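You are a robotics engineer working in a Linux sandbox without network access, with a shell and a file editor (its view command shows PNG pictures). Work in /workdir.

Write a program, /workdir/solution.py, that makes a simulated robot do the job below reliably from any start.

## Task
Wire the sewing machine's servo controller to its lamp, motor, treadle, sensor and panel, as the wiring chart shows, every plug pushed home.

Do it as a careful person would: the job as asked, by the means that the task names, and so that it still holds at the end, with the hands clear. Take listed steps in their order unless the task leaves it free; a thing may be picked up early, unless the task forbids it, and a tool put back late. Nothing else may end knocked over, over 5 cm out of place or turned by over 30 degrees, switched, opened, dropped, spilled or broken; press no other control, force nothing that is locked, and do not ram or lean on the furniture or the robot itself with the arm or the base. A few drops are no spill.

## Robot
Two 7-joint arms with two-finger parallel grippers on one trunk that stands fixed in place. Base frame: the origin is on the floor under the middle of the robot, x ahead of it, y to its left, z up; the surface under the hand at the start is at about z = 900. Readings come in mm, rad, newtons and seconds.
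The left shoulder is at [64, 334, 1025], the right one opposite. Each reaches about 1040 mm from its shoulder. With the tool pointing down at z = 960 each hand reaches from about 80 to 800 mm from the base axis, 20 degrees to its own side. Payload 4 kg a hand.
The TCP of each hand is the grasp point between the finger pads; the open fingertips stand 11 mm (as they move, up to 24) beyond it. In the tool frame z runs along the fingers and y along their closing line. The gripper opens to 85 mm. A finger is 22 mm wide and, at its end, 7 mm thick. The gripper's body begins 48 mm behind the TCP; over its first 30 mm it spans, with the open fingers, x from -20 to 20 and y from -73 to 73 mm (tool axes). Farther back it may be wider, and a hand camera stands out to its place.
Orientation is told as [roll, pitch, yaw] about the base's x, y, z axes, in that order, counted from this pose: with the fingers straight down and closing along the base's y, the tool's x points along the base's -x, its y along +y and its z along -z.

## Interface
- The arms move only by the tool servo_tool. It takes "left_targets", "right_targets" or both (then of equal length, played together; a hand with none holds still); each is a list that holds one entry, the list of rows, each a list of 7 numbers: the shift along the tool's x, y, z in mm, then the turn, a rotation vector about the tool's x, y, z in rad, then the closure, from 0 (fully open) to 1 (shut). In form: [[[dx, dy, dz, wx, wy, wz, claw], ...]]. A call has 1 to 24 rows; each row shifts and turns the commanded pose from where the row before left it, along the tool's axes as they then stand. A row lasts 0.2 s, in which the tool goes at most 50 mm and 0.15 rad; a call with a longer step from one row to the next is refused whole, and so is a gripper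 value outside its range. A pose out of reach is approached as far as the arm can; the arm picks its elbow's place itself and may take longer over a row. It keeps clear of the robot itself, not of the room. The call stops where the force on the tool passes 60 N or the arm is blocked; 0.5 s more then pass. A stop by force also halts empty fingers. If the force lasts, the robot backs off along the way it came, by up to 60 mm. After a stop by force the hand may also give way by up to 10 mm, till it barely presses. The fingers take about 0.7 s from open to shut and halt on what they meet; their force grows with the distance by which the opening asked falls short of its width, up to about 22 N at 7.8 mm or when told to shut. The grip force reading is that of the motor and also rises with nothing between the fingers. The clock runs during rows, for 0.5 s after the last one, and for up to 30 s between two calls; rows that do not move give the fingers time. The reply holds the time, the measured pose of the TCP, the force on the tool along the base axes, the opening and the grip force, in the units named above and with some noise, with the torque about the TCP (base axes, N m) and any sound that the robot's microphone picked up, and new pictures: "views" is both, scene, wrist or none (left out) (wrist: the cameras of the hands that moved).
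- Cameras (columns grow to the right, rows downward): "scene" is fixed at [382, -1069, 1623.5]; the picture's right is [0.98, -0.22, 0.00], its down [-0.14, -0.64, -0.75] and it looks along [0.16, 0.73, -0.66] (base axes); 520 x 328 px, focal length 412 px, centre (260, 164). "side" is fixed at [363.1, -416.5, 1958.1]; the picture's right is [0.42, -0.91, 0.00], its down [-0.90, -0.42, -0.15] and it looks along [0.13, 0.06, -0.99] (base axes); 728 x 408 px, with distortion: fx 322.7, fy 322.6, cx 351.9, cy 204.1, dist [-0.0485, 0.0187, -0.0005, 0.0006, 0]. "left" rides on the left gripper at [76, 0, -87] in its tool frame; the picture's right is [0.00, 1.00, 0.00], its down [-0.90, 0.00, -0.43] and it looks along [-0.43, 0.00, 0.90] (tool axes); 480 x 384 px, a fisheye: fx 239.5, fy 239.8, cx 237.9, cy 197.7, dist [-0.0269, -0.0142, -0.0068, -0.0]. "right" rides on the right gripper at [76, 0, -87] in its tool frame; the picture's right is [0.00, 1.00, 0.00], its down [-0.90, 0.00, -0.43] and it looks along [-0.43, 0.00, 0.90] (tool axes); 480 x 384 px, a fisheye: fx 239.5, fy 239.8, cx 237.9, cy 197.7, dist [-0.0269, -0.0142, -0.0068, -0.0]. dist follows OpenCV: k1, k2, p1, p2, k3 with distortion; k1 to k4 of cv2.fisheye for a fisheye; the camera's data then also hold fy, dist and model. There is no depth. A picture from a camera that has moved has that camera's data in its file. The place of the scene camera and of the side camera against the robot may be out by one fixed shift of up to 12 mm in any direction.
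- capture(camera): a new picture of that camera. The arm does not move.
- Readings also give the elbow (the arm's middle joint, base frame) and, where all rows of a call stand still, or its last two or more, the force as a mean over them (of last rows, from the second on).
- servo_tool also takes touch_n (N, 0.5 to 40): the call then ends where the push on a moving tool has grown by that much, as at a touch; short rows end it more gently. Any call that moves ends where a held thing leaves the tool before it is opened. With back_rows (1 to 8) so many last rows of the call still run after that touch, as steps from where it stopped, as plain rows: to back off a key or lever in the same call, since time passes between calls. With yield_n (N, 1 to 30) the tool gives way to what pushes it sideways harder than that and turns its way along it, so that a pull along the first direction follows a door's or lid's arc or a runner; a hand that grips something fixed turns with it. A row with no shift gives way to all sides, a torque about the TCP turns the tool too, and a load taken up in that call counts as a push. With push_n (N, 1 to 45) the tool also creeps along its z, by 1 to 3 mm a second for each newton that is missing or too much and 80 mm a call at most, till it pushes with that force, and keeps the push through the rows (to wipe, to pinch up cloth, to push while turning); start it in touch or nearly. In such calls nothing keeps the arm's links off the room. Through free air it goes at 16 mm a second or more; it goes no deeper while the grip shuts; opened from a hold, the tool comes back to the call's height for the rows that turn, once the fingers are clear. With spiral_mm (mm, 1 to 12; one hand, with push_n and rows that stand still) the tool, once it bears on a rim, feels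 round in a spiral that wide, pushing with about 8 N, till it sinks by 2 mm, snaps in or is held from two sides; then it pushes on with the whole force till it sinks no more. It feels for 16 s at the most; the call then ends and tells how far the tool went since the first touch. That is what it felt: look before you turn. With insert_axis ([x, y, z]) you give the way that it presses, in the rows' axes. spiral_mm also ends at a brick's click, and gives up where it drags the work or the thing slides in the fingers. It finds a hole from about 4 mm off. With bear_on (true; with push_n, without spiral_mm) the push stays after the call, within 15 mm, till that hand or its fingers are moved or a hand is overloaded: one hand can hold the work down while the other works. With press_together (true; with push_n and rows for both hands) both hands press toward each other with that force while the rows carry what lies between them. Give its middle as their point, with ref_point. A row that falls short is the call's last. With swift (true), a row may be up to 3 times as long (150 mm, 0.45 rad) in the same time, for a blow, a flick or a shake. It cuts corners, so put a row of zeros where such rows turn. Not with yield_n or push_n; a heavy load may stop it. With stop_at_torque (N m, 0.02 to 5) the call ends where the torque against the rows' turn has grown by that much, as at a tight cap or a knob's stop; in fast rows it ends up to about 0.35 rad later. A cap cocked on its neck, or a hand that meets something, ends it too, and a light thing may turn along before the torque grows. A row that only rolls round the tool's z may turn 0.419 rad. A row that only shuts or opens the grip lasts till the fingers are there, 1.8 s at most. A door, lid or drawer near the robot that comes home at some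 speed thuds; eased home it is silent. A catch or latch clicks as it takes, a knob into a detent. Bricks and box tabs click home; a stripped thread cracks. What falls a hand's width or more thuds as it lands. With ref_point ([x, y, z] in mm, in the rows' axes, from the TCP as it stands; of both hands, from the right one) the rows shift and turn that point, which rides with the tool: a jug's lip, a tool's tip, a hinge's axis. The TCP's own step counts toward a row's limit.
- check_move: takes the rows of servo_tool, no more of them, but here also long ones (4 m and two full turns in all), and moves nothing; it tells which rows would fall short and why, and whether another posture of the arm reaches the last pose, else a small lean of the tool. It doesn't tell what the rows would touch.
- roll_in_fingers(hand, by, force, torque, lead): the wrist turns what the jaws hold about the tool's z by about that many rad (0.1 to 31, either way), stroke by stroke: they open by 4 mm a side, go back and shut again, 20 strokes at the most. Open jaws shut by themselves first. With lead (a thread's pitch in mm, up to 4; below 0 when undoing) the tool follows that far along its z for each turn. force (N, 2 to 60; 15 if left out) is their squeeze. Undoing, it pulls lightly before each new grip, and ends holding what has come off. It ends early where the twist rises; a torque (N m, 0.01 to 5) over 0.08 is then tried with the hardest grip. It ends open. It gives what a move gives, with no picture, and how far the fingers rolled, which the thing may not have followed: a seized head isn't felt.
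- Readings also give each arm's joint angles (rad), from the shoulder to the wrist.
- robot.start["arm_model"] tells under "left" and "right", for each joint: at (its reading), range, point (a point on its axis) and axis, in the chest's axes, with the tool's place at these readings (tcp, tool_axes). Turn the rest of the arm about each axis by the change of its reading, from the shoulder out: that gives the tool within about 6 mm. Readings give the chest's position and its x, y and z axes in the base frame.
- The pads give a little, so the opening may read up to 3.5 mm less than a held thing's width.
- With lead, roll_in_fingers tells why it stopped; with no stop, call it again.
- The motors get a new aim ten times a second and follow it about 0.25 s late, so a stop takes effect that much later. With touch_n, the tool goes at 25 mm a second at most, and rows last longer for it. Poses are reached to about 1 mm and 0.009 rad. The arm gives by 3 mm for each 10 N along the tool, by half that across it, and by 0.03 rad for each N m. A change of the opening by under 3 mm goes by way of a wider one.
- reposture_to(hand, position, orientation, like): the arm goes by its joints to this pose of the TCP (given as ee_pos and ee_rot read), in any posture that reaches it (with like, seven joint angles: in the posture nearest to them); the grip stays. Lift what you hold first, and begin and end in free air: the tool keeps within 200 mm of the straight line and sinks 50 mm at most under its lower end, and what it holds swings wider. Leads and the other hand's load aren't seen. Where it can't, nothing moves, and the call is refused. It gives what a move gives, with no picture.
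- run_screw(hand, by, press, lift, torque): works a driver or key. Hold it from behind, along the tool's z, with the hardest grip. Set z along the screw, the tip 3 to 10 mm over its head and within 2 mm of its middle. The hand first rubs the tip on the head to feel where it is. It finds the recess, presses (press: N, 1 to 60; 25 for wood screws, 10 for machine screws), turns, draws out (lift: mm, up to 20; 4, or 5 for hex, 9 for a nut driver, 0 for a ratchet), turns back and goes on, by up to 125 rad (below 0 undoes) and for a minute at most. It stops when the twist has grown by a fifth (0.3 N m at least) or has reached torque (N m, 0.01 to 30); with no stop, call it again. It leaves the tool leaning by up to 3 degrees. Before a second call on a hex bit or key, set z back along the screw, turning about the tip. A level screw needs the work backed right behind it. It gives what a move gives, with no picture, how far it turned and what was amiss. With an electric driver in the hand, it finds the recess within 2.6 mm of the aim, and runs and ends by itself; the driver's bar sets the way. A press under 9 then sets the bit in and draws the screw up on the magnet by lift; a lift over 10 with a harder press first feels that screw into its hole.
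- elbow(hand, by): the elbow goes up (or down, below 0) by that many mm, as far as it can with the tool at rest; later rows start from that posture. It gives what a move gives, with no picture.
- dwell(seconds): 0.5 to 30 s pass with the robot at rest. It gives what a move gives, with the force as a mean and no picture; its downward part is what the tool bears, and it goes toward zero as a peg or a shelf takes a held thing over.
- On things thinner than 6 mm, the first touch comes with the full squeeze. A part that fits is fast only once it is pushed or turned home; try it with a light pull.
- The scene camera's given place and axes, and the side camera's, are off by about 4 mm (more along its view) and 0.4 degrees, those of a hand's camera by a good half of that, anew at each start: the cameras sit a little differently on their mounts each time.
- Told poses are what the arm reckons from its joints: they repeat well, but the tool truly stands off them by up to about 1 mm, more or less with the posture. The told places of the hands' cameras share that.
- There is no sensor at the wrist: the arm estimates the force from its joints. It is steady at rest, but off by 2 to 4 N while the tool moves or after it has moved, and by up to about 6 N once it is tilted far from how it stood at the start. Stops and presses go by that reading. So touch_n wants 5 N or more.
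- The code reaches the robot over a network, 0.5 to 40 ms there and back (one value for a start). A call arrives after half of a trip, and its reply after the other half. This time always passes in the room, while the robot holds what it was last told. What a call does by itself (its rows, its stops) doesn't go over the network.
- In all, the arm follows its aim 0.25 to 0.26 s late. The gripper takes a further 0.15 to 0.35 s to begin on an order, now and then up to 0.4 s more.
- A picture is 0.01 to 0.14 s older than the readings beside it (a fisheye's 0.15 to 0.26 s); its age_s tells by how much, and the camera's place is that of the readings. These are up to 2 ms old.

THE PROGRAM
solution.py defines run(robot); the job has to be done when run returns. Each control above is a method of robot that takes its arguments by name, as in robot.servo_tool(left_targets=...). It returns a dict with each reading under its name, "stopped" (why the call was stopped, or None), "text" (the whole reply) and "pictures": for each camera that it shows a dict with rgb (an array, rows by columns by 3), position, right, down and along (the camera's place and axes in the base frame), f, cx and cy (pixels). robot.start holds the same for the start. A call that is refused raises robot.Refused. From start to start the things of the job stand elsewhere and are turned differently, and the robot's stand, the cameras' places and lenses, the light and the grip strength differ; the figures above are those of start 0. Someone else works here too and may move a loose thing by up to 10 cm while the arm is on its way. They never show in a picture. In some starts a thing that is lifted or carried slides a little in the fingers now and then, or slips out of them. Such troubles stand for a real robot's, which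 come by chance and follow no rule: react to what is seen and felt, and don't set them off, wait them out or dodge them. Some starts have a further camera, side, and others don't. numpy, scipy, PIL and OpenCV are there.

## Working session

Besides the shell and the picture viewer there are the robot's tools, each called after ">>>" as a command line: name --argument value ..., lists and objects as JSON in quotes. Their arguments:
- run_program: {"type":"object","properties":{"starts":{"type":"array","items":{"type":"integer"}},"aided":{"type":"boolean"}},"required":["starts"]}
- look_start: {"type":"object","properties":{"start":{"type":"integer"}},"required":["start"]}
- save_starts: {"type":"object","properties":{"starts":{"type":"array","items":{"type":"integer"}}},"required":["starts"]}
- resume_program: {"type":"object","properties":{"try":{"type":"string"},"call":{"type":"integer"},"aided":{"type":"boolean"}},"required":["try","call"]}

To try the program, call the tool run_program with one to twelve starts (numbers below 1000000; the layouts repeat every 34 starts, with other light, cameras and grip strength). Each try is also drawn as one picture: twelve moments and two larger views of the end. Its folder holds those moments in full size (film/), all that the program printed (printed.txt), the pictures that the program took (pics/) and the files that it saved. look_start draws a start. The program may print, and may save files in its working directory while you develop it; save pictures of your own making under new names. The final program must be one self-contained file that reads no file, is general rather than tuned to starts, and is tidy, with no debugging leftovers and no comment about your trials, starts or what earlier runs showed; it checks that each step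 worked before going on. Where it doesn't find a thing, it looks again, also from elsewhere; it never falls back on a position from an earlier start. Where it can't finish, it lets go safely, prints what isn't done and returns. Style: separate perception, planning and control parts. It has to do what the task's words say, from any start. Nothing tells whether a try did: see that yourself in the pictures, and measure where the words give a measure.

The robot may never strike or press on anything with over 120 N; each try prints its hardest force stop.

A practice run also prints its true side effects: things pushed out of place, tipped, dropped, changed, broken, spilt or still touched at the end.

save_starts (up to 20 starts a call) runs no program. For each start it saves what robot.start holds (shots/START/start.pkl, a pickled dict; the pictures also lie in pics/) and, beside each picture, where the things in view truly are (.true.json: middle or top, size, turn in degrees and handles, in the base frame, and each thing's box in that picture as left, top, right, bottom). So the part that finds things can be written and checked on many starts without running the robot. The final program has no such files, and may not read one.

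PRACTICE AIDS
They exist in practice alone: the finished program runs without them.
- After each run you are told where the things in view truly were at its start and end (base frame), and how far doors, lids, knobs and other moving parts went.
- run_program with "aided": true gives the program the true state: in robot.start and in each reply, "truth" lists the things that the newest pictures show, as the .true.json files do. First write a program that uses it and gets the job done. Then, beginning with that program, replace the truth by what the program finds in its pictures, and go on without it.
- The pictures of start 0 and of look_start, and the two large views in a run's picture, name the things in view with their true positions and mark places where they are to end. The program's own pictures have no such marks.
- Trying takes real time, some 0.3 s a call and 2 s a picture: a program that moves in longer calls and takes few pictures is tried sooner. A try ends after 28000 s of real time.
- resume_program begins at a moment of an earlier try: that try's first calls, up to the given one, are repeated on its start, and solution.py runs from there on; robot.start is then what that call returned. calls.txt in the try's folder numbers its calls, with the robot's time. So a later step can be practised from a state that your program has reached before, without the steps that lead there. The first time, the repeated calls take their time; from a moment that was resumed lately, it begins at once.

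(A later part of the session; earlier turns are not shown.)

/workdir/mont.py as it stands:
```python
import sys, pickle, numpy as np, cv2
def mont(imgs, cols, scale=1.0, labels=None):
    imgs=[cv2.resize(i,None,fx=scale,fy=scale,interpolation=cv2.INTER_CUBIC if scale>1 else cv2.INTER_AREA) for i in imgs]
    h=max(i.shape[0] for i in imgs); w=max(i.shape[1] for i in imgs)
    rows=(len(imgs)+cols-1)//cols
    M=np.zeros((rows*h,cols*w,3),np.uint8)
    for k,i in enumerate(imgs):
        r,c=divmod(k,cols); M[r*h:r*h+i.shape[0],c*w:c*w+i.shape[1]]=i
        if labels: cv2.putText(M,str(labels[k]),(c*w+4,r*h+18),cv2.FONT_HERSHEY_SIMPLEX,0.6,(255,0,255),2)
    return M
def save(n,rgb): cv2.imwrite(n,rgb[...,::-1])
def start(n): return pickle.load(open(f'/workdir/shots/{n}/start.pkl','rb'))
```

View /workdir/v/a.png

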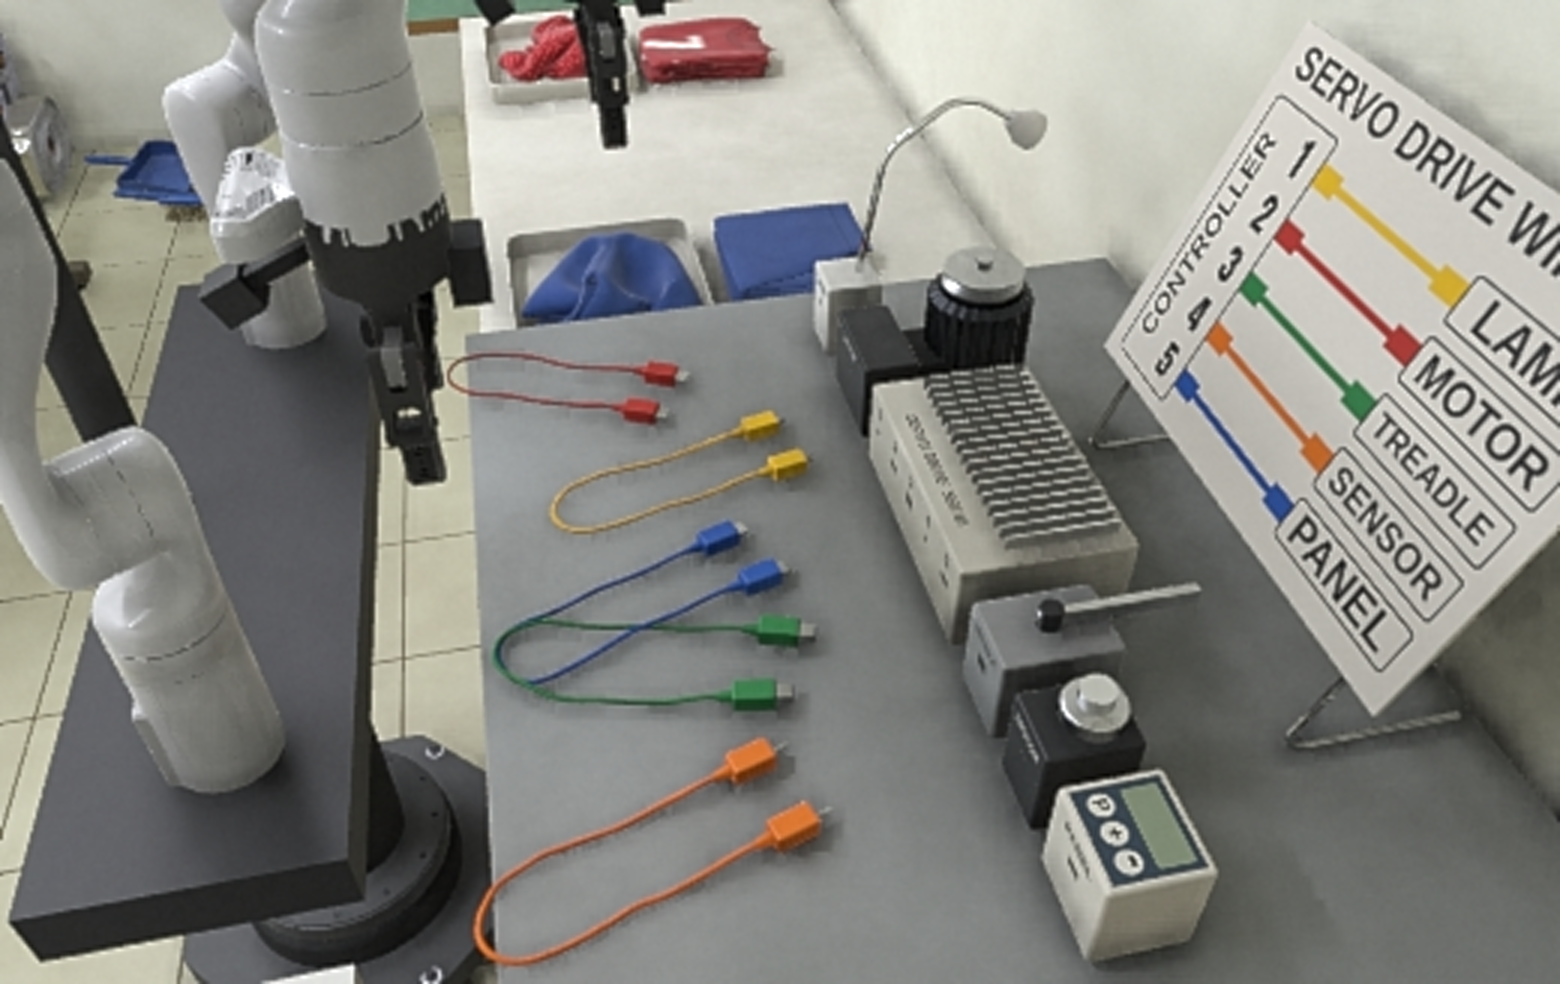

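View /workdir/v/b.png

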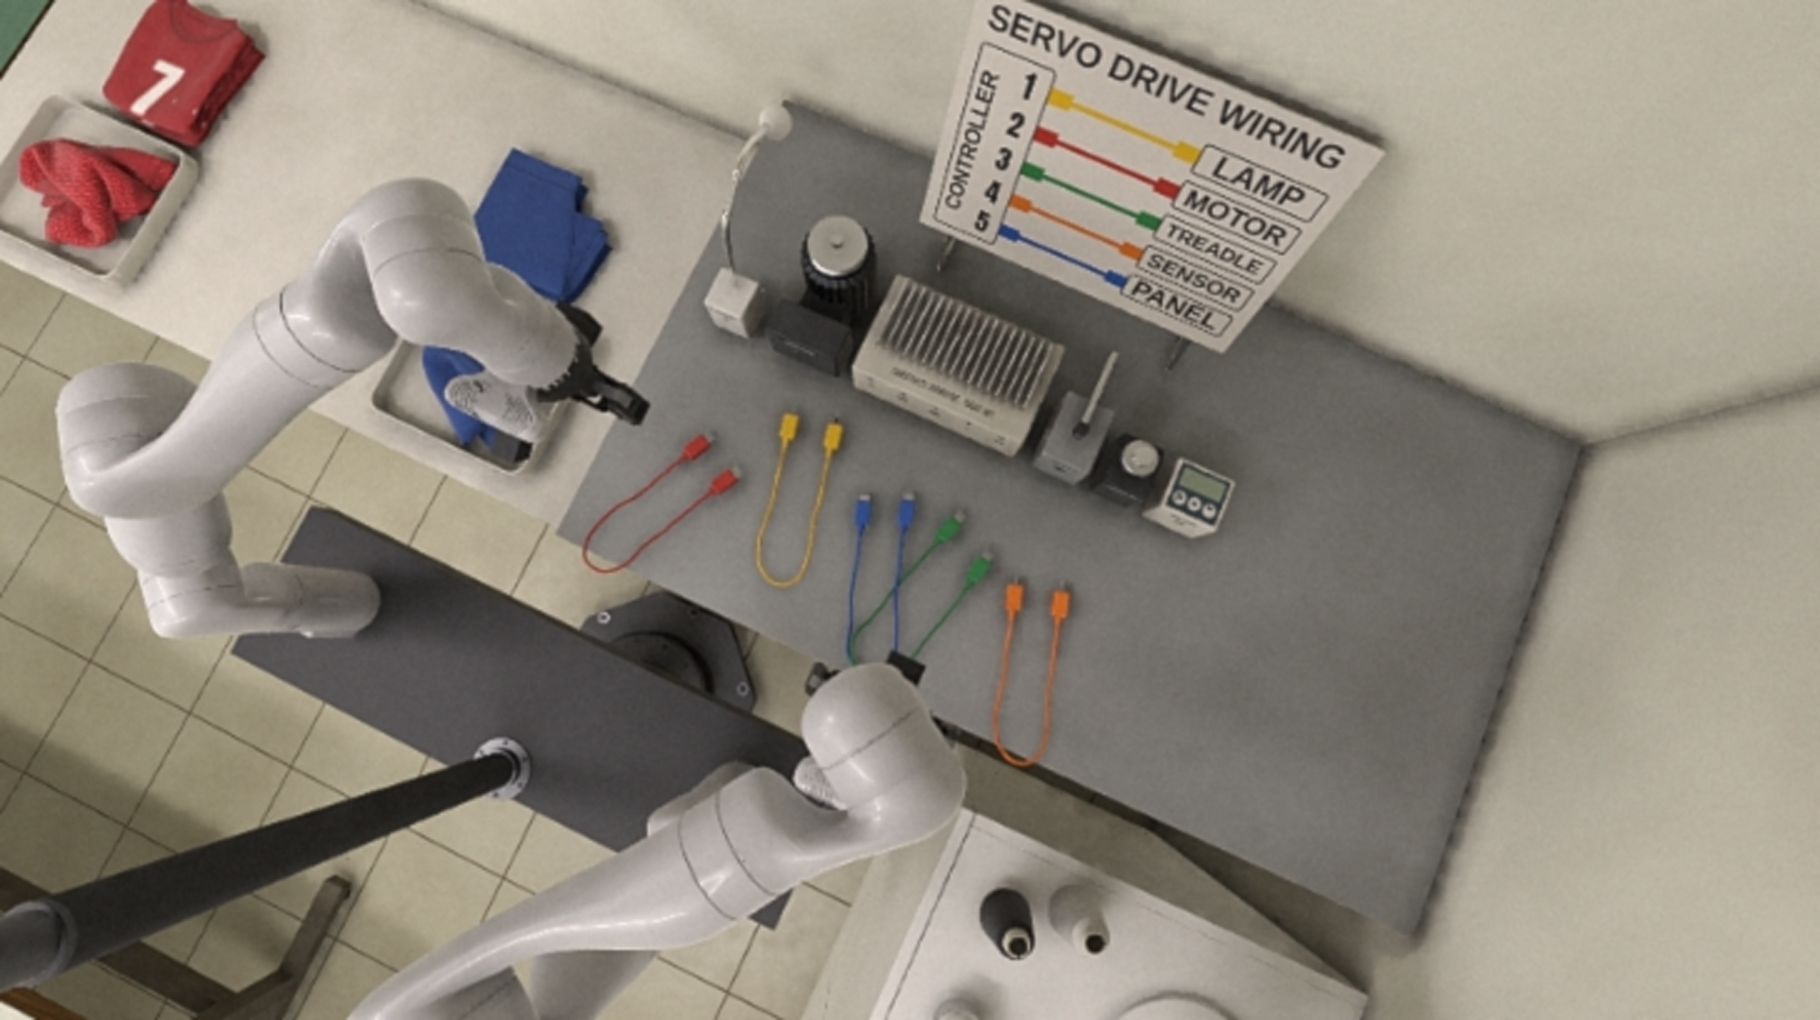

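View /workdir/v/scene0.png

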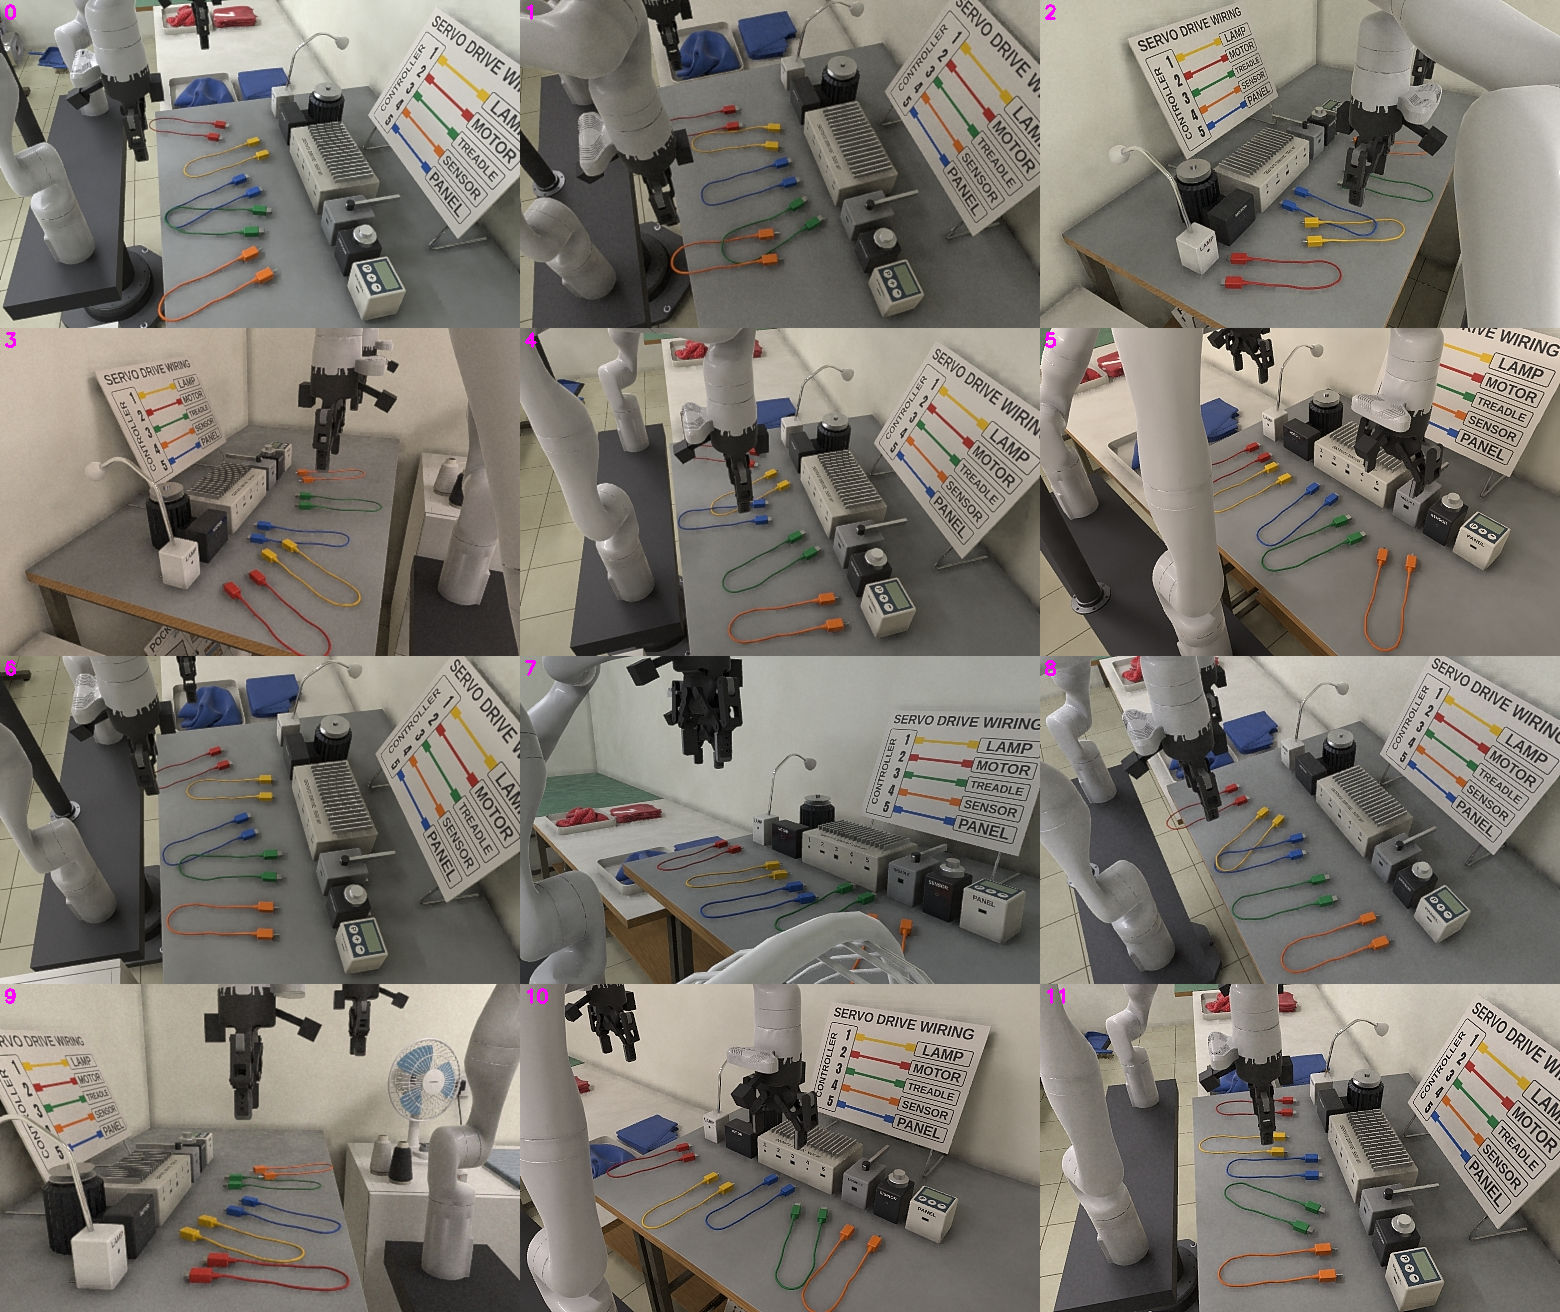

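View /workdir/v/scene1.png

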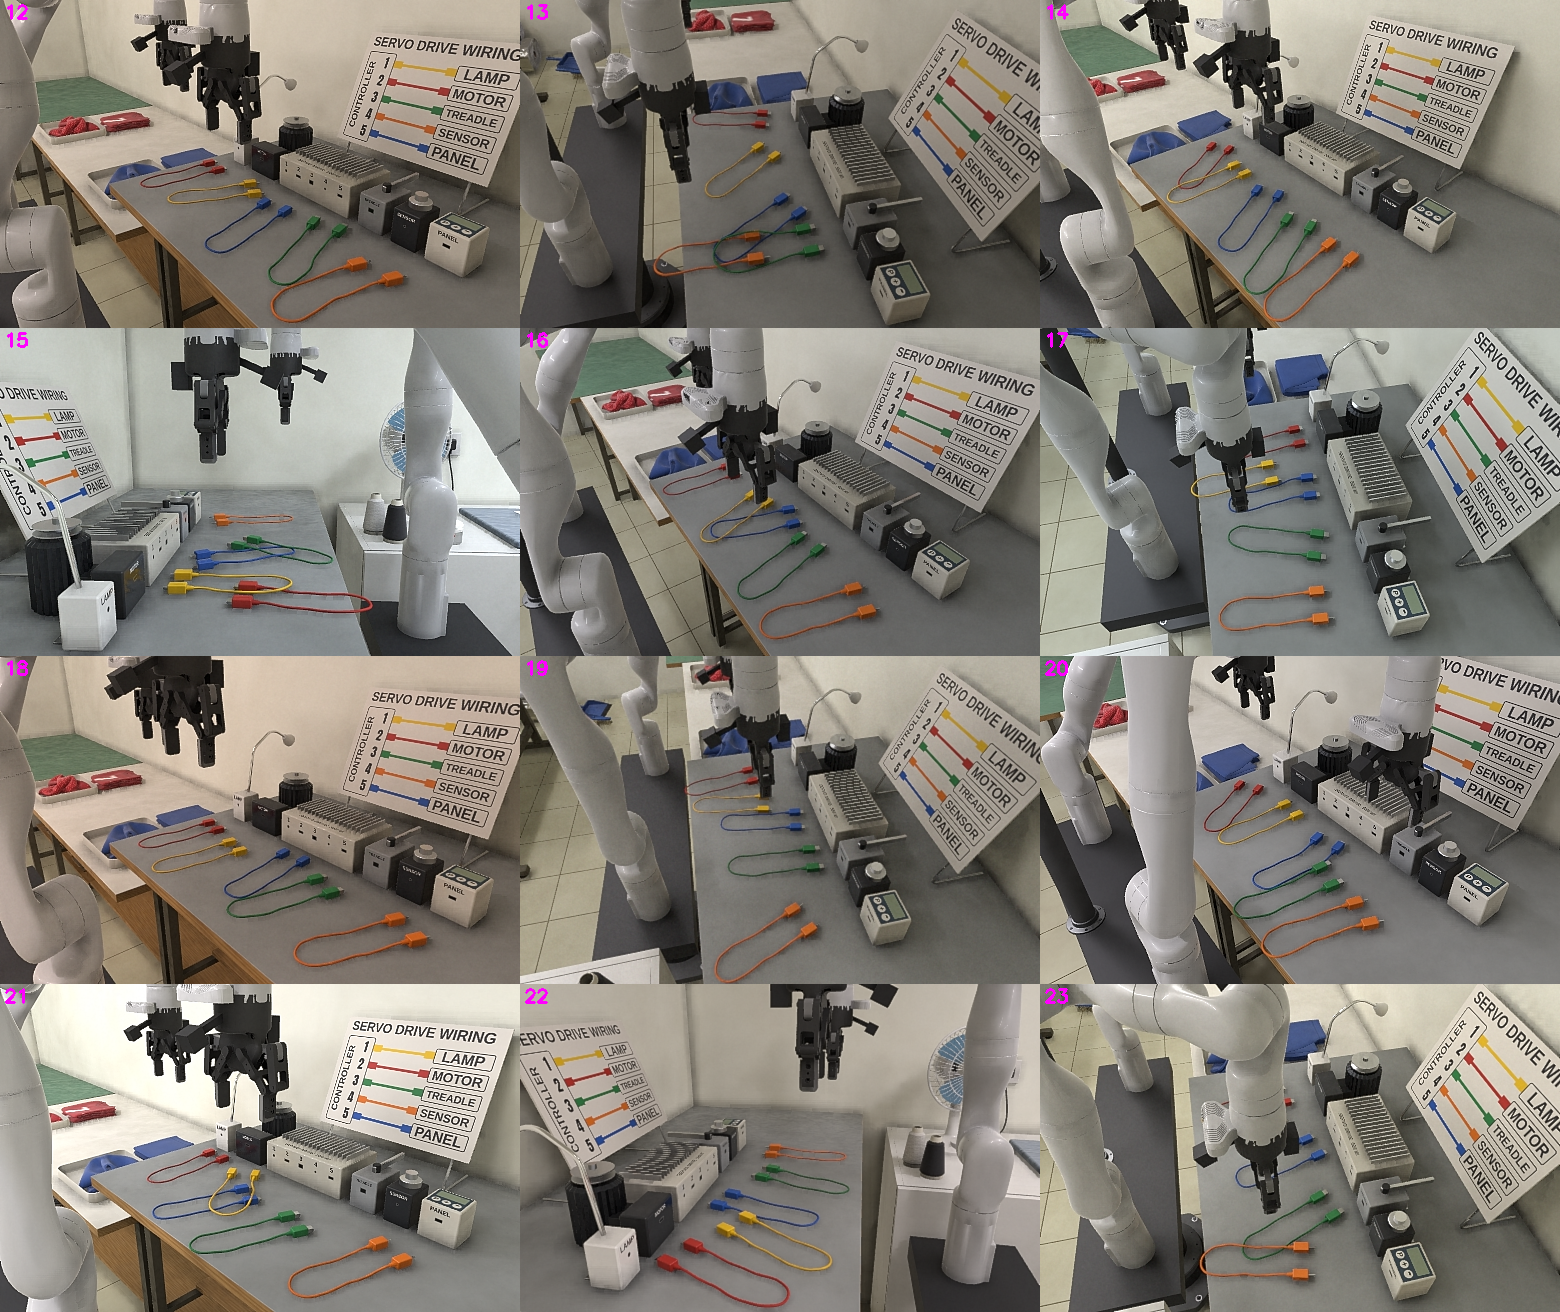

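View /workdir/v/scene2.png

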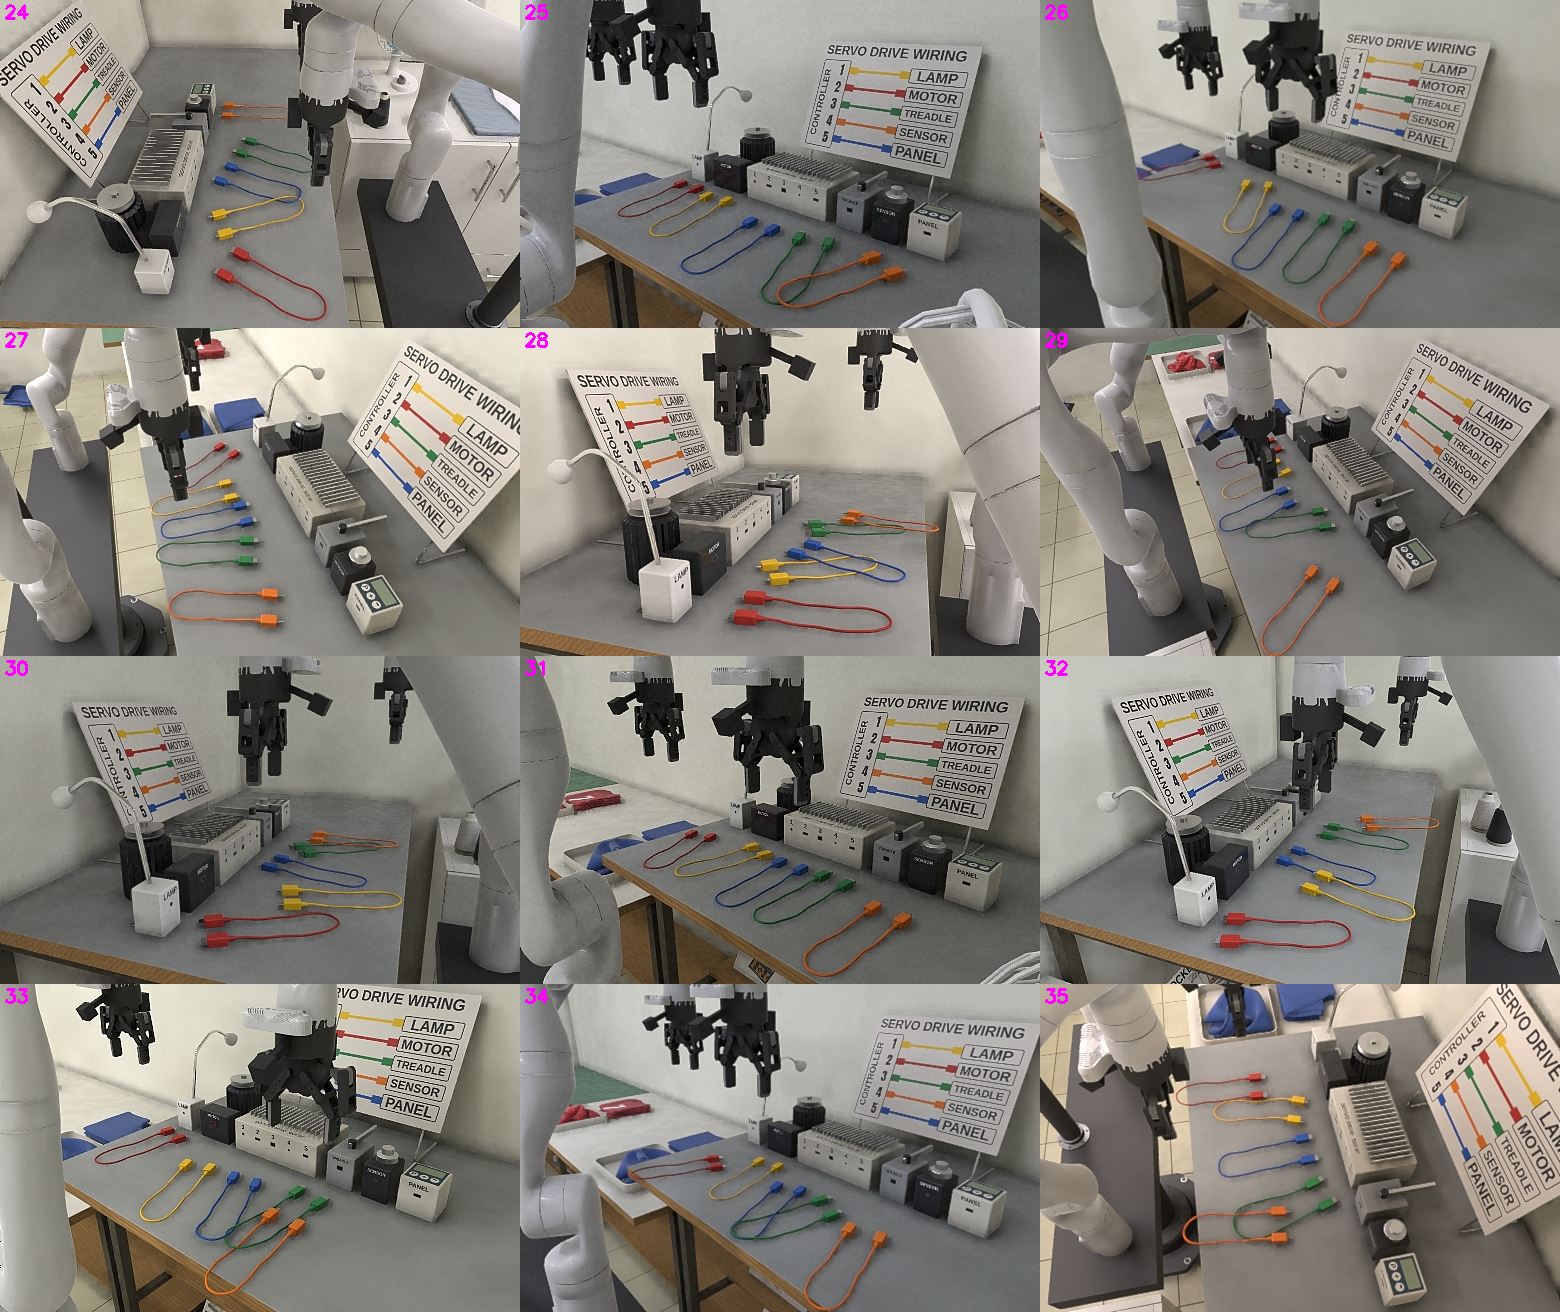

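```bash
cd /workdir; cat > truth.py <<'E'
import json,glob
def truth(n):
    T={}
    for f in glob.glob(f'/workdir/shots/{n}/pics/*.true.json'):
        for t in json.load(open(f))['things']:
            T[(t['name'],tuple(t['centre']))]=t
    return list(T.values())
E
python3 -c "
from truth import *
names=set()
for n in range(36):
    T=truth(n)
    names|={t['name'] for t in T}
    print(n,' '.join('%s(%d,%d,%d|%d)'%(t['name'][0],*t['centre'][:2],t['yaw'],t['tilt']) for t in sorted(T,key=lambda t:-t['centre'][1]) if 'plug' in t['name']), {int(t['centre'][2]) for t in T if 'plug' in t['name']})
print(names)
"
```

```text
0 r(479,-98,-116|90) r(452,-151,-116|90) y(555,-199,-78|90) y(568,-257,-78|90) b(491,-337,-72|90) b(516,-388,-74|90) g(520,-447,-107|90) g(489,-504,-99|90) o(476,-560,-73|90) o(493,-617,-73|90) {908}
1 r(476,-23,-94|90) r(471,-83,-94|90) y(574,-119,-112|90) y(552,-175,-112|90) b(560,-232,-88|90) b(562,-292,-88|90) g(561,-354,-72|90) o(475,-408,-98|90) g(579,-412,-72|90) o(466,-467,-98|90) {908}
2 r(576,45,-62|90) r(603,-8,-62|90) y(492,-128,-56|90) y(525,-176,-59|90) b(599,-201,-90|90) b(599,-261,-90|90) g(510,-346,-79|90) g(521,-404,-79|90) o(543,-510,-61|90) o(572,-563,-61|90) {908}
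3 r(509,37,-121|90) r(478,-15,-121|90) y(481,-91,-120|90) y(451,-143,-120|90) b(528,-146,-84|90) b(535,-206,-84|90) g(468,-344,-76|90) g(483,-402,-76|90) o(506,-518,-59|90) o(537,-569,-59|90) {908}
4 r(446,-50,-119|90) r(417,-102,-119|90) y(467,-166,-70|90) y(488,-223,-70|90) b(408,-275,-97|90) b(400,-335,-97|90) g(468,-410,-72|90) g(487,-467,-72|90) o(483,-591,-95|90) o(478,-651,-95|90) {908}
5 r(475,24,-97|90) r(467,-36,-97|90) y(452,-84,-97|90) y(446,-143,-97|90) b(471,-220,-86|90) b(474,-280,-86|90) g(436,-345,-106|90) g(420,-403,-106|90) o(423,-476,-62|90) o(452,-529,-62|90) {908}
6 r(408,11,-74|90) r(425,-46,-74|90) y(530,-118,-100|90) y(520,-177,-100|90) b(448,-237,-76|90) b(457,-288,-75|90) g(501,-353,-95|90) g(488,-411,-104|90) o(468,-483,-102|90) o(456,-541,-102|90) {908}
7 r(551,77,-85|90) r(556,17,-85|90) y(562,-138,-112|90) y(539,-194,-112|90) b(522,-265,-107|90) b(504,-322,-107|90) g(601,-338,-92|90) g(598,-398,-92|90) o(532,-466,-59|90) o(563,-518,-59|90) {908}
8 r(405,-42,-87|90) r(408,-102,-87|90) y(441,-176,-67|90) y(464,-222,-64|90) b(477,-300,-99|90) b(449,-345,-102|90) g(460,-437,-105|90) g(445,-495,-105|90) o(502,-578,-101|90) o(491,-637,-101|90) {908}
9 r(527,20,-88|90) r(510,-27,-88|90) y(579,-113,-116|90) y(559,-170,-114|90) b(514,-225,-113|90) b(490,-280,-113|90) g(540,-382,-84|90) g(546,-442,-84|90) o(465,-463,-61|90) o(494,-516,-61|90) {908}
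10 r(512,-40,-114|90) r(487,-95,-114|90) y(458,-215,-96|90) y(453,-274,-96|90) b(547,-336,-98|90) b(538,-396,-98|90) g(488,-460,-64|90) g(514,-514,-64|90) o(503,-584,-85|90) o(509,-644,-85|90) {908}
11 r(521,-12,-103|90) r(508,-71,-103|90) y(468,-173,-104|90) y(454,-231,-104|90) b(532,-273,-102|90) b(519,-331,-102|90) g(500,-430,-128|90) g(463,-478,-128|90) o(495,-541,-97|90) o(487,-601,-97|90) {908}
12 r(566,21,-96|90) r(560,-39,-96|90) y(576,-164,-116|90) y(550,-218,-116|90) b(536,-274,-76|90) b(550,-332,-76|90) g(566,-408,-68|90) g(586,-463,-76|90) o(525,-563,-107|90) o(541,-627,-108|90) {908}
13 r(557,15,-107|90) r(539,-43,-107|90) y(513,-146,-54|90) y(548,-195,-54|90) b(530,-352,-61|90) b(559,-404,-61|90) o(446,-444,-93|89) g(557,-451,-89|90) o(443,-504,-93|90) g(559,-511,-89|90) {908}
14 r(468,-3,-59|90) r(497,-55,-62|90) y(462,-138,-93|90) y(460,-194,-92|90) b(441,-277,-63|90) b(468,-330,-63|90) g(428,-414,-67|90) g(451,-469,-67|90) o(445,-536,-85|90) o(451,-595,-85|90) {908}
15 r(423,-86,-94|90) y(540,-134,-87|90) r(418,-146,-94|90) y(543,-194,-87|90) b(513,-251,-64|90) b(529,-311,-60|90) g(459,-374,-113|90) g(428,-421,-119|90) o(525,-572,-75|90) o(541,-630,-75|90) {908}
16 r(520,59,-94|90) r(515,-1,-94|90) y(507,-120,-73|90) y(525,-178,-74|90) b(556,-231,-109|90) b(532,-287,-102|90) g(513,-338,-78|90) g(525,-397,-78|90) o(517,-529,-107|90) o(500,-587,-107|90) {908}
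17 r(481,-68,-87|90) r(484,-128,-87|90) y(383,-187,-88|90) y(385,-247,-88|90) b(476,-254,-96|90) b(471,-314,-96|90) g(463,-430,-111|90) g(441,-486,-111|90) o(426,-571,-96|90) o(420,-631,-96|90) {908}
18 r(556,56,-99|90) r(546,-3,-99|90) y(524,-88,-101|90) y(513,-146,-101|90) b(585,-223,-82|90) b(593,-282,-82|90) g(557,-357,-106|90) g(541,-415,-106|90) o(563,-550,-112|90) o(540,-606,-112|90) {908}
19 r(386,12,-84|90) r(393,-48,-84|90) y(413,-128,-103|90) y(400,-186,-103|90) b(485,-217,-100|90) b(473,-276,-102|90) g(488,-362,-97|90) g(481,-422,-97|90) o(403,-528,-68|90) o(425,-584,-68|90) {908}
20 r(433,68,-60|90) r(463,16,-60|90) y(480,-89,-93|90) y(477,-149,-93|90) b(459,-254,-72|90) b(478,-311,-72|90) g(403,-338,-94|90) g(388,-395,-99|90) o(394,-461,-108|90) o(382,-517,-113|90) {908}
21 r(592,27,-90|90) r(592,-33,-90|90) y(553,-120,-55|90) y(588,-169,-55|90) b(514,-201,-112|90) b(491,-256,-112|90) g(501,-358,-113|90) g(478,-414,-113|90) o(555,-542,-107|90) o(537,-600,-107|90) {908}
22 r(604,-11,-111|90) r(583,-67,-111|90) y(544,-130,-118|90) y(516,-183,-118|90) b(589,-224,-103|90) b(576,-282,-103|90) g(535,-387,-104|90) g(520,-445,-104|90) o(548,-549,-89|90) o(549,-609,-89|90) {908}
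23 r(489,4,-82|90) r(503,-55,-86|90) y(474,-115,-114|90) y(449,-169,-115|90) b(526,-203,-74|90) b(543,-261,-74|90) g(511,-381,-70|90) g(531,-437,-70|90) o(446,-496,-104|90) o(431,-554,-104|90) {908}
24 r(537,18,-118|90) r(509,-36,-118|90) y(549,-90,-68|90) y(571,-147,-67|90) b(580,-259,-111|90) b(559,-315,-111|90) g(537,-375,-111|90) g(515,-431,-111|90) o(599,-562,-89|90) o(601,-622,-89|90) {908}
25 r(584,33,-87|90) r(588,-27,-87|90) y(569,-86,-81|90) y(578,-145,-81|90) b(529,-268,-87|90) b(532,-328,-87|90) g(540,-392,-72|90) g(558,-449,-72|90) o(564,-541,-113|90) o(540,-596,-113|90) {908}
26 r(543,76,-115|90) r(518,21,-115|90) y(489,-138,-61|90) y(518,-190,-61|90) b(445,-278,-75|90) b(461,-336,-75|90) g(484,-393,-80|90) g(495,-452,-80|90) o(457,-528,-89|90) o(458,-588,-89|90) {908}
27 r(530,41,-58|90) r(562,-10,-58|90) y(503,-132,-90|90) y(503,-192,-90|90) b(516,-228,-91|90) b(516,-288,-91|90) g(500,-347,-109|90) g(480,-404,-110|90) o(503,-503,-112|90) o(481,-559,-112|90) {908}
28 r(448,23,-82|90) r(456,-36,-82|90) y(440,-111,-63|90) y(475,-161,-55|90) b(441,-228,-109|90) b(421,-284,-110|90) g(427,-364,-70|90) g(448,-421,-70|90) o(377,-468,-96|90) o(371,-528,-96|90) {908}
29 r(518,33,-86|90) r(523,-26,-86|90) y(492,-89,-79|90) y(503,-148,-79|90) b(460,-222,-84|90) b(458,-282,-80|90) g(522,-342,-101|90) g(513,-401,-105|90) o(419,-513,-60|90) o(448,-565,-60|90) {908}
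30 r(507,44,-58|90) r(538,-7,-58|90) y(433,-110,-70|90) y(454,-166,-70|90) b(531,-267,-100|90) b(521,-327,-100|90) g(470,-386,-55|90) g(507,-434,-56|90) o(477,-490,-85|90) o(483,-551,-81|90) {908}
31 r(515,66,-71|90) r(534,9,-71|90) y(563,-120,-104|90) y(548,-178,-104|90) b(543,-233,-87|90) b(545,-293,-87|90) g(555,-347,-93|90) g(552,-407,-93|90) o(513,-496,-92|90) o(511,-556,-92|90) {908}
32 r(576,80,-71|90) r(596,23,-71|90) y(500,-117,-101|90) y(489,-176,-101|90) b(595,-206,-102|90) b(582,-265,-102|90) g(542,-372,-91|90) g(541,-432,-91|90) o(442,-465,-64|90) o(468,-519,-64|90) {908}
33 r(595,46,-102|90) r(582,-13,-102|90) y(500,-129,-72|90) y(519,-186,-72|90) b(525,-251,-69|90) b(534,-307,-67|90) g(565,-392,-94|90) o(468,-400,-87|90) g(558,-450,-96|90) o(470,-459,-86|90) {908}
34 r(479,-97,-116|90) r(452,-151,-116|90) y(555,-198,-78|90) y(568,-257,-78|90) b(492,-336,-72|90) b(516,-388,-74|90) g(520,-447,-107|90) g(489,-504,-99|90) o(476,-560,-73|90) o(493,-617,-73|90) {908}
35 r(476,-23,-94|90) r(471,-83,-94|90) y(574,-119,-112|90) y(552,-175,-112|90) b(560,-232,-88|90) b(561,-292,-88|90) g(561,-354,-72|90) o(475,-408,-98|90) g(579,-412,-72|90) o(466,-467,-98|90) {908}
{'orange plug', 'red lead', 'green plug', 'yellow plug', 'cone of thread', 'green lead', 'blue lead', 'orange lead', 'yellow lead', 'blue plug', 'red plug'}
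```

```bash
cd /workdir; mkdir -p dev; cat > dev/base.py <<'E'
import math, pickle, time
import numpy as np, cv2
from scipy.spatial.transform import Rotation as Rot

R0 = np.diag([-1.0, 1.0, -1.0])

def rot_of(rpy):
    return Rot.from_euler('xyz', rpy).as_matrix() @ R0

def tool_rot(yaw, lean, roll=0.0):
    return Rot.from_euler('z', yaw).as_matrix() @ Rot.from_euler('x', roll).as_matrix() @ Rot.from_euler('y', -lean).as_matrix() @ R0

class Arm:
    def __init__(s, robot, side):
        s.robot = robot; s.side = side; s.claw = 0.0
        s.update(robot.start)
        s.cp, s.cR = s.p.copy(), s.R.copy()
    def update(s, r):
        s.last = r
        s.p = np.array(r[s.side + '_ee_pos'], float); s.R = rot_of(r[s.side + '_ee_rot'])
        s.F = np.array(r[s.side + '_force'], float)
        s.w = r[s.side + '_gripper_width']
    def rows_to(s, p0, R0_, p, R, claw, step=40.0, turn=0.14):
        rv = Rot.from_matrix(R0_.T @ R).as_rotvec()
        n = max(1, int(math.ceil(max(np.linalg.norm(p - p0) / step, np.linalg.norm(rv) / turn))))
        rows = []; Rk = R0_
        for k in range(n):
            rows.append([*(Rk.T @ ((p - p0) / n)), *(rv / n), claw])
            Rk = Rk @ Rot.from_rotvec(rv / n).as_matrix()
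        return [[float(v) for v in r] for r in rows]
    def send(s, rows, **kw):
        r = s.robot.servo_tool(**{s.side + '_targets': [rows]}, **kw)
        s.update(r); return r
    def go(s, p, R=None, claw=None, step=40.0, hold=0, **kw):
        if claw is not None: s.claw = claw
        p = np.array(p, float); R = s.cR if R is None else R
        rows = s.rows_to(s.cp, s.cR, p, R, s.claw, step) + [[0,0,0,0,0,0,s.claw]]*hold
        for i in range(0, len(rows), 24):
            r = s.send(rows[i:i + 24], **kw)
            if r['stopped']:
                s.cp, s.cR = s.p.copy(), s.R.copy(); return r
        s.cp, s.cR = p, R
        return r
    def look(s):
        return s.robot.capture(camera=s.side)['pictures'][s.side]
E
cat dev/base.py > solution.py; cat >> solution.py <<'E'

def run(robot):
    a = Arm(robot, 'right'); l = Arm(robot, 'left')
    out = []
    l.go([400, 250, 1200])
    def shot(name):
        p = a.look(); out.append((name, p, a.p.copy(), a.R.copy()))
        print(name, a.p, a.cp, a.last['right_ee_rot'], a.last['right_joint angles'], a.last['stopped'], a.F)
    for y in (-450, -350, -250):
        a.go([480, y, 1100], tool_rot(0, math.radians(10)), hold=2); shot('hi%d' % y)
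    for y in (-100, -170, -240, -310, -380, -450, -520, -590):
        a.go([570, y, 1000], tool_rot(0, math.radians(30)), hold=2); shot('lo%d' % y)
    print(a.last['text'])
    pickle.dump(out, open('survey.pkl', 'wb'))
E
```

```text
(no output)
```

>>> run_program --starts '[0]'

```text
start 0: the program ran to its end; ended at 20 s after 23 calls; force stops 0; side effects: none; picture: runs/003_start0/film.png
truly, at the start (base frame, mm): yellow lead middle [444.0, -254.0, 903.0]; yellow plug middle [555.0, -199.0, 908.0], turned -78.0 degrees; yellow plug middle [568.0, -257.0, 908.0], turned -78.0 degrees; red lead middle [357.0, -71.0, 903.0]; red plug middle [479.0, -98.0, 908.0], turned -116.0 degrees; red plug middle [452.0, -151.0, 908.0], turned -116.0 degrees; green lead middle [387.0, -442.0, 904.0]; green plug middle [520.0, -447.0, 908.0], turned -107.0 degrees; green plug middle [489.0, -504.0, 908.0], turned -99.0 degrees; orange lead middle [366.0, -624.0, 903.0]; orange plug middle [476.0, -560.0, 908.0], turned -73.0 degrees; orange plug middle [493.0, -617.0, 908.0], turned -73.0 degrees; blue lead middle [389.0, -401.0, 904.0]; blue plug middle [491.0, -337.0, 908.0], turned -72.0 degrees; blue plug middle [516.0, -388.0, 908.0], turned -74.0 degrees; cone of thread middle [100.0, -720.0, 908.0], turned -90.0 degrees
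truly, at the end (base frame, mm): yellow lead middle [444.0, -254.0, 903.0]; yellow plug middle [555.0, -199.0, 908.0], turned -78.0 degrees; yellow plug middle [568.0, -257.0, 908.0], turned -78.0 degrees; red lead middle [357.0, -71.0, 903.0]; red plug middle [479.0, -98.0, 908.0], turned -116.0 degrees; red plug middle [452.0, -151.0, 908.0], turned -116.0 degrees; green lead middle [387.0, -442.0, 904.0]; green plug middle [520.0, -447.0, 908.0], turned -107.0 degrees; green plug middle [489.0, -504.0, 908.0], turned -99.0 degrees; orange lead middle [366.0, -624.0, 903.0]; orange plug middle [476.0, -560.0, 908.0], turned -73.0 degrees; orange plug middle [493.0, -617.0, 908.0], turned -73.0 degrees; blue lead middle [389.0, -401.0, 904.0]; blue plug middle [491.0, -337.0, 908.0], turned -72.0 degrees; blue plug middle [516.0, -388.0, 908.0], turned -74.0 degrees; blue team shorts middle [463.0, 291.0, 765.0], its own corners (two of the hem, then the upper outer ends) [[467.0, 274.0, 745.0], [459.0, 349.0, 745.0], [456.0, 311.0, 754.0], [505.0, 359.0, 745.0]], the middle of its top edge [481.0, 416.0, 749.0], 34% lying open
hi-450 [ 480.1 -449.8 1099.7] [ 480. -450. 1100.] [0.002, -0.172, -0.003] [-0.789, 0.222, -0.597, 1.491, 0.091, 1.299, -2.95] None [ 0.5  0.3 -0.8]
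hi-350 [ 479.9 -349.9 1100.2] [ 480. -350. 1100.] [0.002, -0.174, -0.003] [0.061, 0.127, 0.14, 1.562, -0.033, 1.279, -3.063] None [ 1.6 -0.3  0.3]
hi-250 [ 480.1 -250.4 1099.9] [ 480. -250. 1100.] [0.0, -0.174, -0.003] [1.159, 0.255, 1.232, 1.564, -0.255, 1.319, -3.061] None [ 1.3 -0.6  0.5]
lo-100 [ 570.2 -100.5  999.7] [ 570. -100. 1000.] [-0.002, -0.525, 0.0] [1.422, 0.714, 1.442, 1.745, -0.838, 0.84, -2.923] None [ 1.2  0.  -2. ]
lo-170 [ 569.6 -170.6 1000.4] [ 570. -170. 1000.] [0.0, -0.525, 0.0] [1.344, 0.609, 1.435, 1.85, -0.836, 0.766, -2.752] None [ 1.9 -0.3 -0.8]
lo-240 [ 569.6 -240.6  999.6] [ 570. -240. 1000.] [0.0, -0.525, -0.002] [1.215, 0.511, 1.403, 1.922, -0.841, 0.714, -2.576] None [ 2.3 -0.8 -2.3]
lo-310 [ 569.7 -310.7  999.9] [ 570. -310. 1000.] [0.0, -0.525, -0.002] [1.028, 0.436, 1.342, 1.95, -0.857, 0.7, -2.395] None [ 2.7 -0.2 -0.2]
lo-380 [ 569.7 -380.8 1000.1] [ 570. -380. 1000.] [0.0, -0.525, 0.0] [0.785, 0.401, 1.257, 1.939, -0.895, 0.733, -2.204] None [ 2.3 -0.7 -1.2]
lo-450 [ 569.7 -450.3 1000. ] [ 570. -450. 1000.] [0.0, -0.525, 0.0] [0.525, 0.415, 1.175, 1.892, -0.951, 0.812, -2.023] None [ 1.7 -0.1 -0.1]
lo-520 [ 569.4 -521.1  999.8] [ 570. -520. 1000.] [0.0, -0.525, -0.002] [0.271, 0.468, 1.101, 1.806, -1.007, 0.918, -1.873] None [1.9 1.1 1.5]
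lo-590 [ 569.4 -590.7  999.9] [ 570. -590. 1000.] [0.0, -0.525, -0.002] [0.049, 0.548, 1.059, 1.686, -1.061, 1.044, -1.768] None [ 0.7  1.2 -0.5]
clock: 20.3
left_ee_pos: [400.0, 249.3, 1200.0]
left_ee_rot: [0.0, 0.0, 0.0]
left_force: [0.1, -0.6, -0.5]
left_mean force: [0.13, -0.45, -0.52]
left_wrist_torque: [0.23, -0.03, 0.07]
left_gripper_width: 85.2
left_grip_force: 0.1
left_joint angles: [0.201, 0.101, -0.031, 1.257, 0.003, 1.782, 2.909]
left_elbow: [103.0, 326.8, 1442.9]
right_ee_pos: [569.4, -590.7, 999.9]
right_ee_rot: [0.0, -0.525, -0.002]
right_force: [0.7, 1.2, -0.5]
right_mean force: [1.19, 0.19, 0.02]
right_wrist_torque: [-0.21, 0.28, 0.03]
right_gripper_width: 85.2
right_grip_force: 0.1
right_joint angles: [0.049, 0.548, 1.059, 1.686, -1.061, 1.044, -1.768]
right_elbow: [283.8, -328.0, 1381.2]
right joints allow a turn about the tool's z of: [1.396, -6.283]
chest position: [-0.0, 0.1, 1024.7]
chest axes: [[1.0, 0.0, 0.0], [0.0, 1.0, 0.0], [0.0, 0.0, 1.0]]
```

```bash
cd /workdir; ls -R runs | head -70; cat runs/003_start0/calls.txt | head -30; python3 -c "
from mont import *
import glob
S=pickle.load(open(glob.glob('runs/003_start0/**/survey.pkl',recursive=True)[0],'rb'))
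save('v/a.png',mont([s[1]['rgb'][::-1,::-1] for s in S],4,1,[s[0] for s in S]))
"
```

```text
runs:
003_start0

runs/003_start0:
calls.txt
film
film.png
pics
printed.txt
solution.py
survey.pkl

runs/003_start0/film:
00_0s.png
01_0s.png
02_6s.png
03_6s.png
04_6s.png
05_12s.png
06_12s.png
07_18s.png
08_18s.png
09_18s.png
10_20s.png
11_20s.png

runs/003_start0/pics:
000_left.json
000_left.png
000_right.json
000_right.png
000_scene.json
000_scene.png
000_side.json
000_side.png
003_right.json
003_right.png
006_right.json
006_right.png
008_right.json
008_right.png
010_right.json
010_right.png
013_right.json
013_right.png
015_right.json
015_right.png
017_right.json
017_right.png
019_right.json
019_right.png
022_right.json
022_right.png
024_right.json
024_right.png
026_right.json
026_right.png
1 2.3 s servo_tool
2 4.2 s servo_tool
3 4.3 s capture
4 6.3 s servo_tool
5 6.4 s capture
6 8.5 s servo_tool
7 8.5 s capture
8 10.7 s servo_tool
9 10.7 s capture
10 12.0 s servo_tool
11 12.1 s capture
12 13.4 s servo_tool
13 13.4 s capture
14 14.8 s servo_tool
15 14.8 s capture
16 16.1 s servo_tool
17 16.2 s capture
18 17.5 s servo_tool
19 17.6 s capture
20 18.9 s servo_tool
21 18.9 s capture
22 20.3 s servo_tool
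23 20.3 s capture
```

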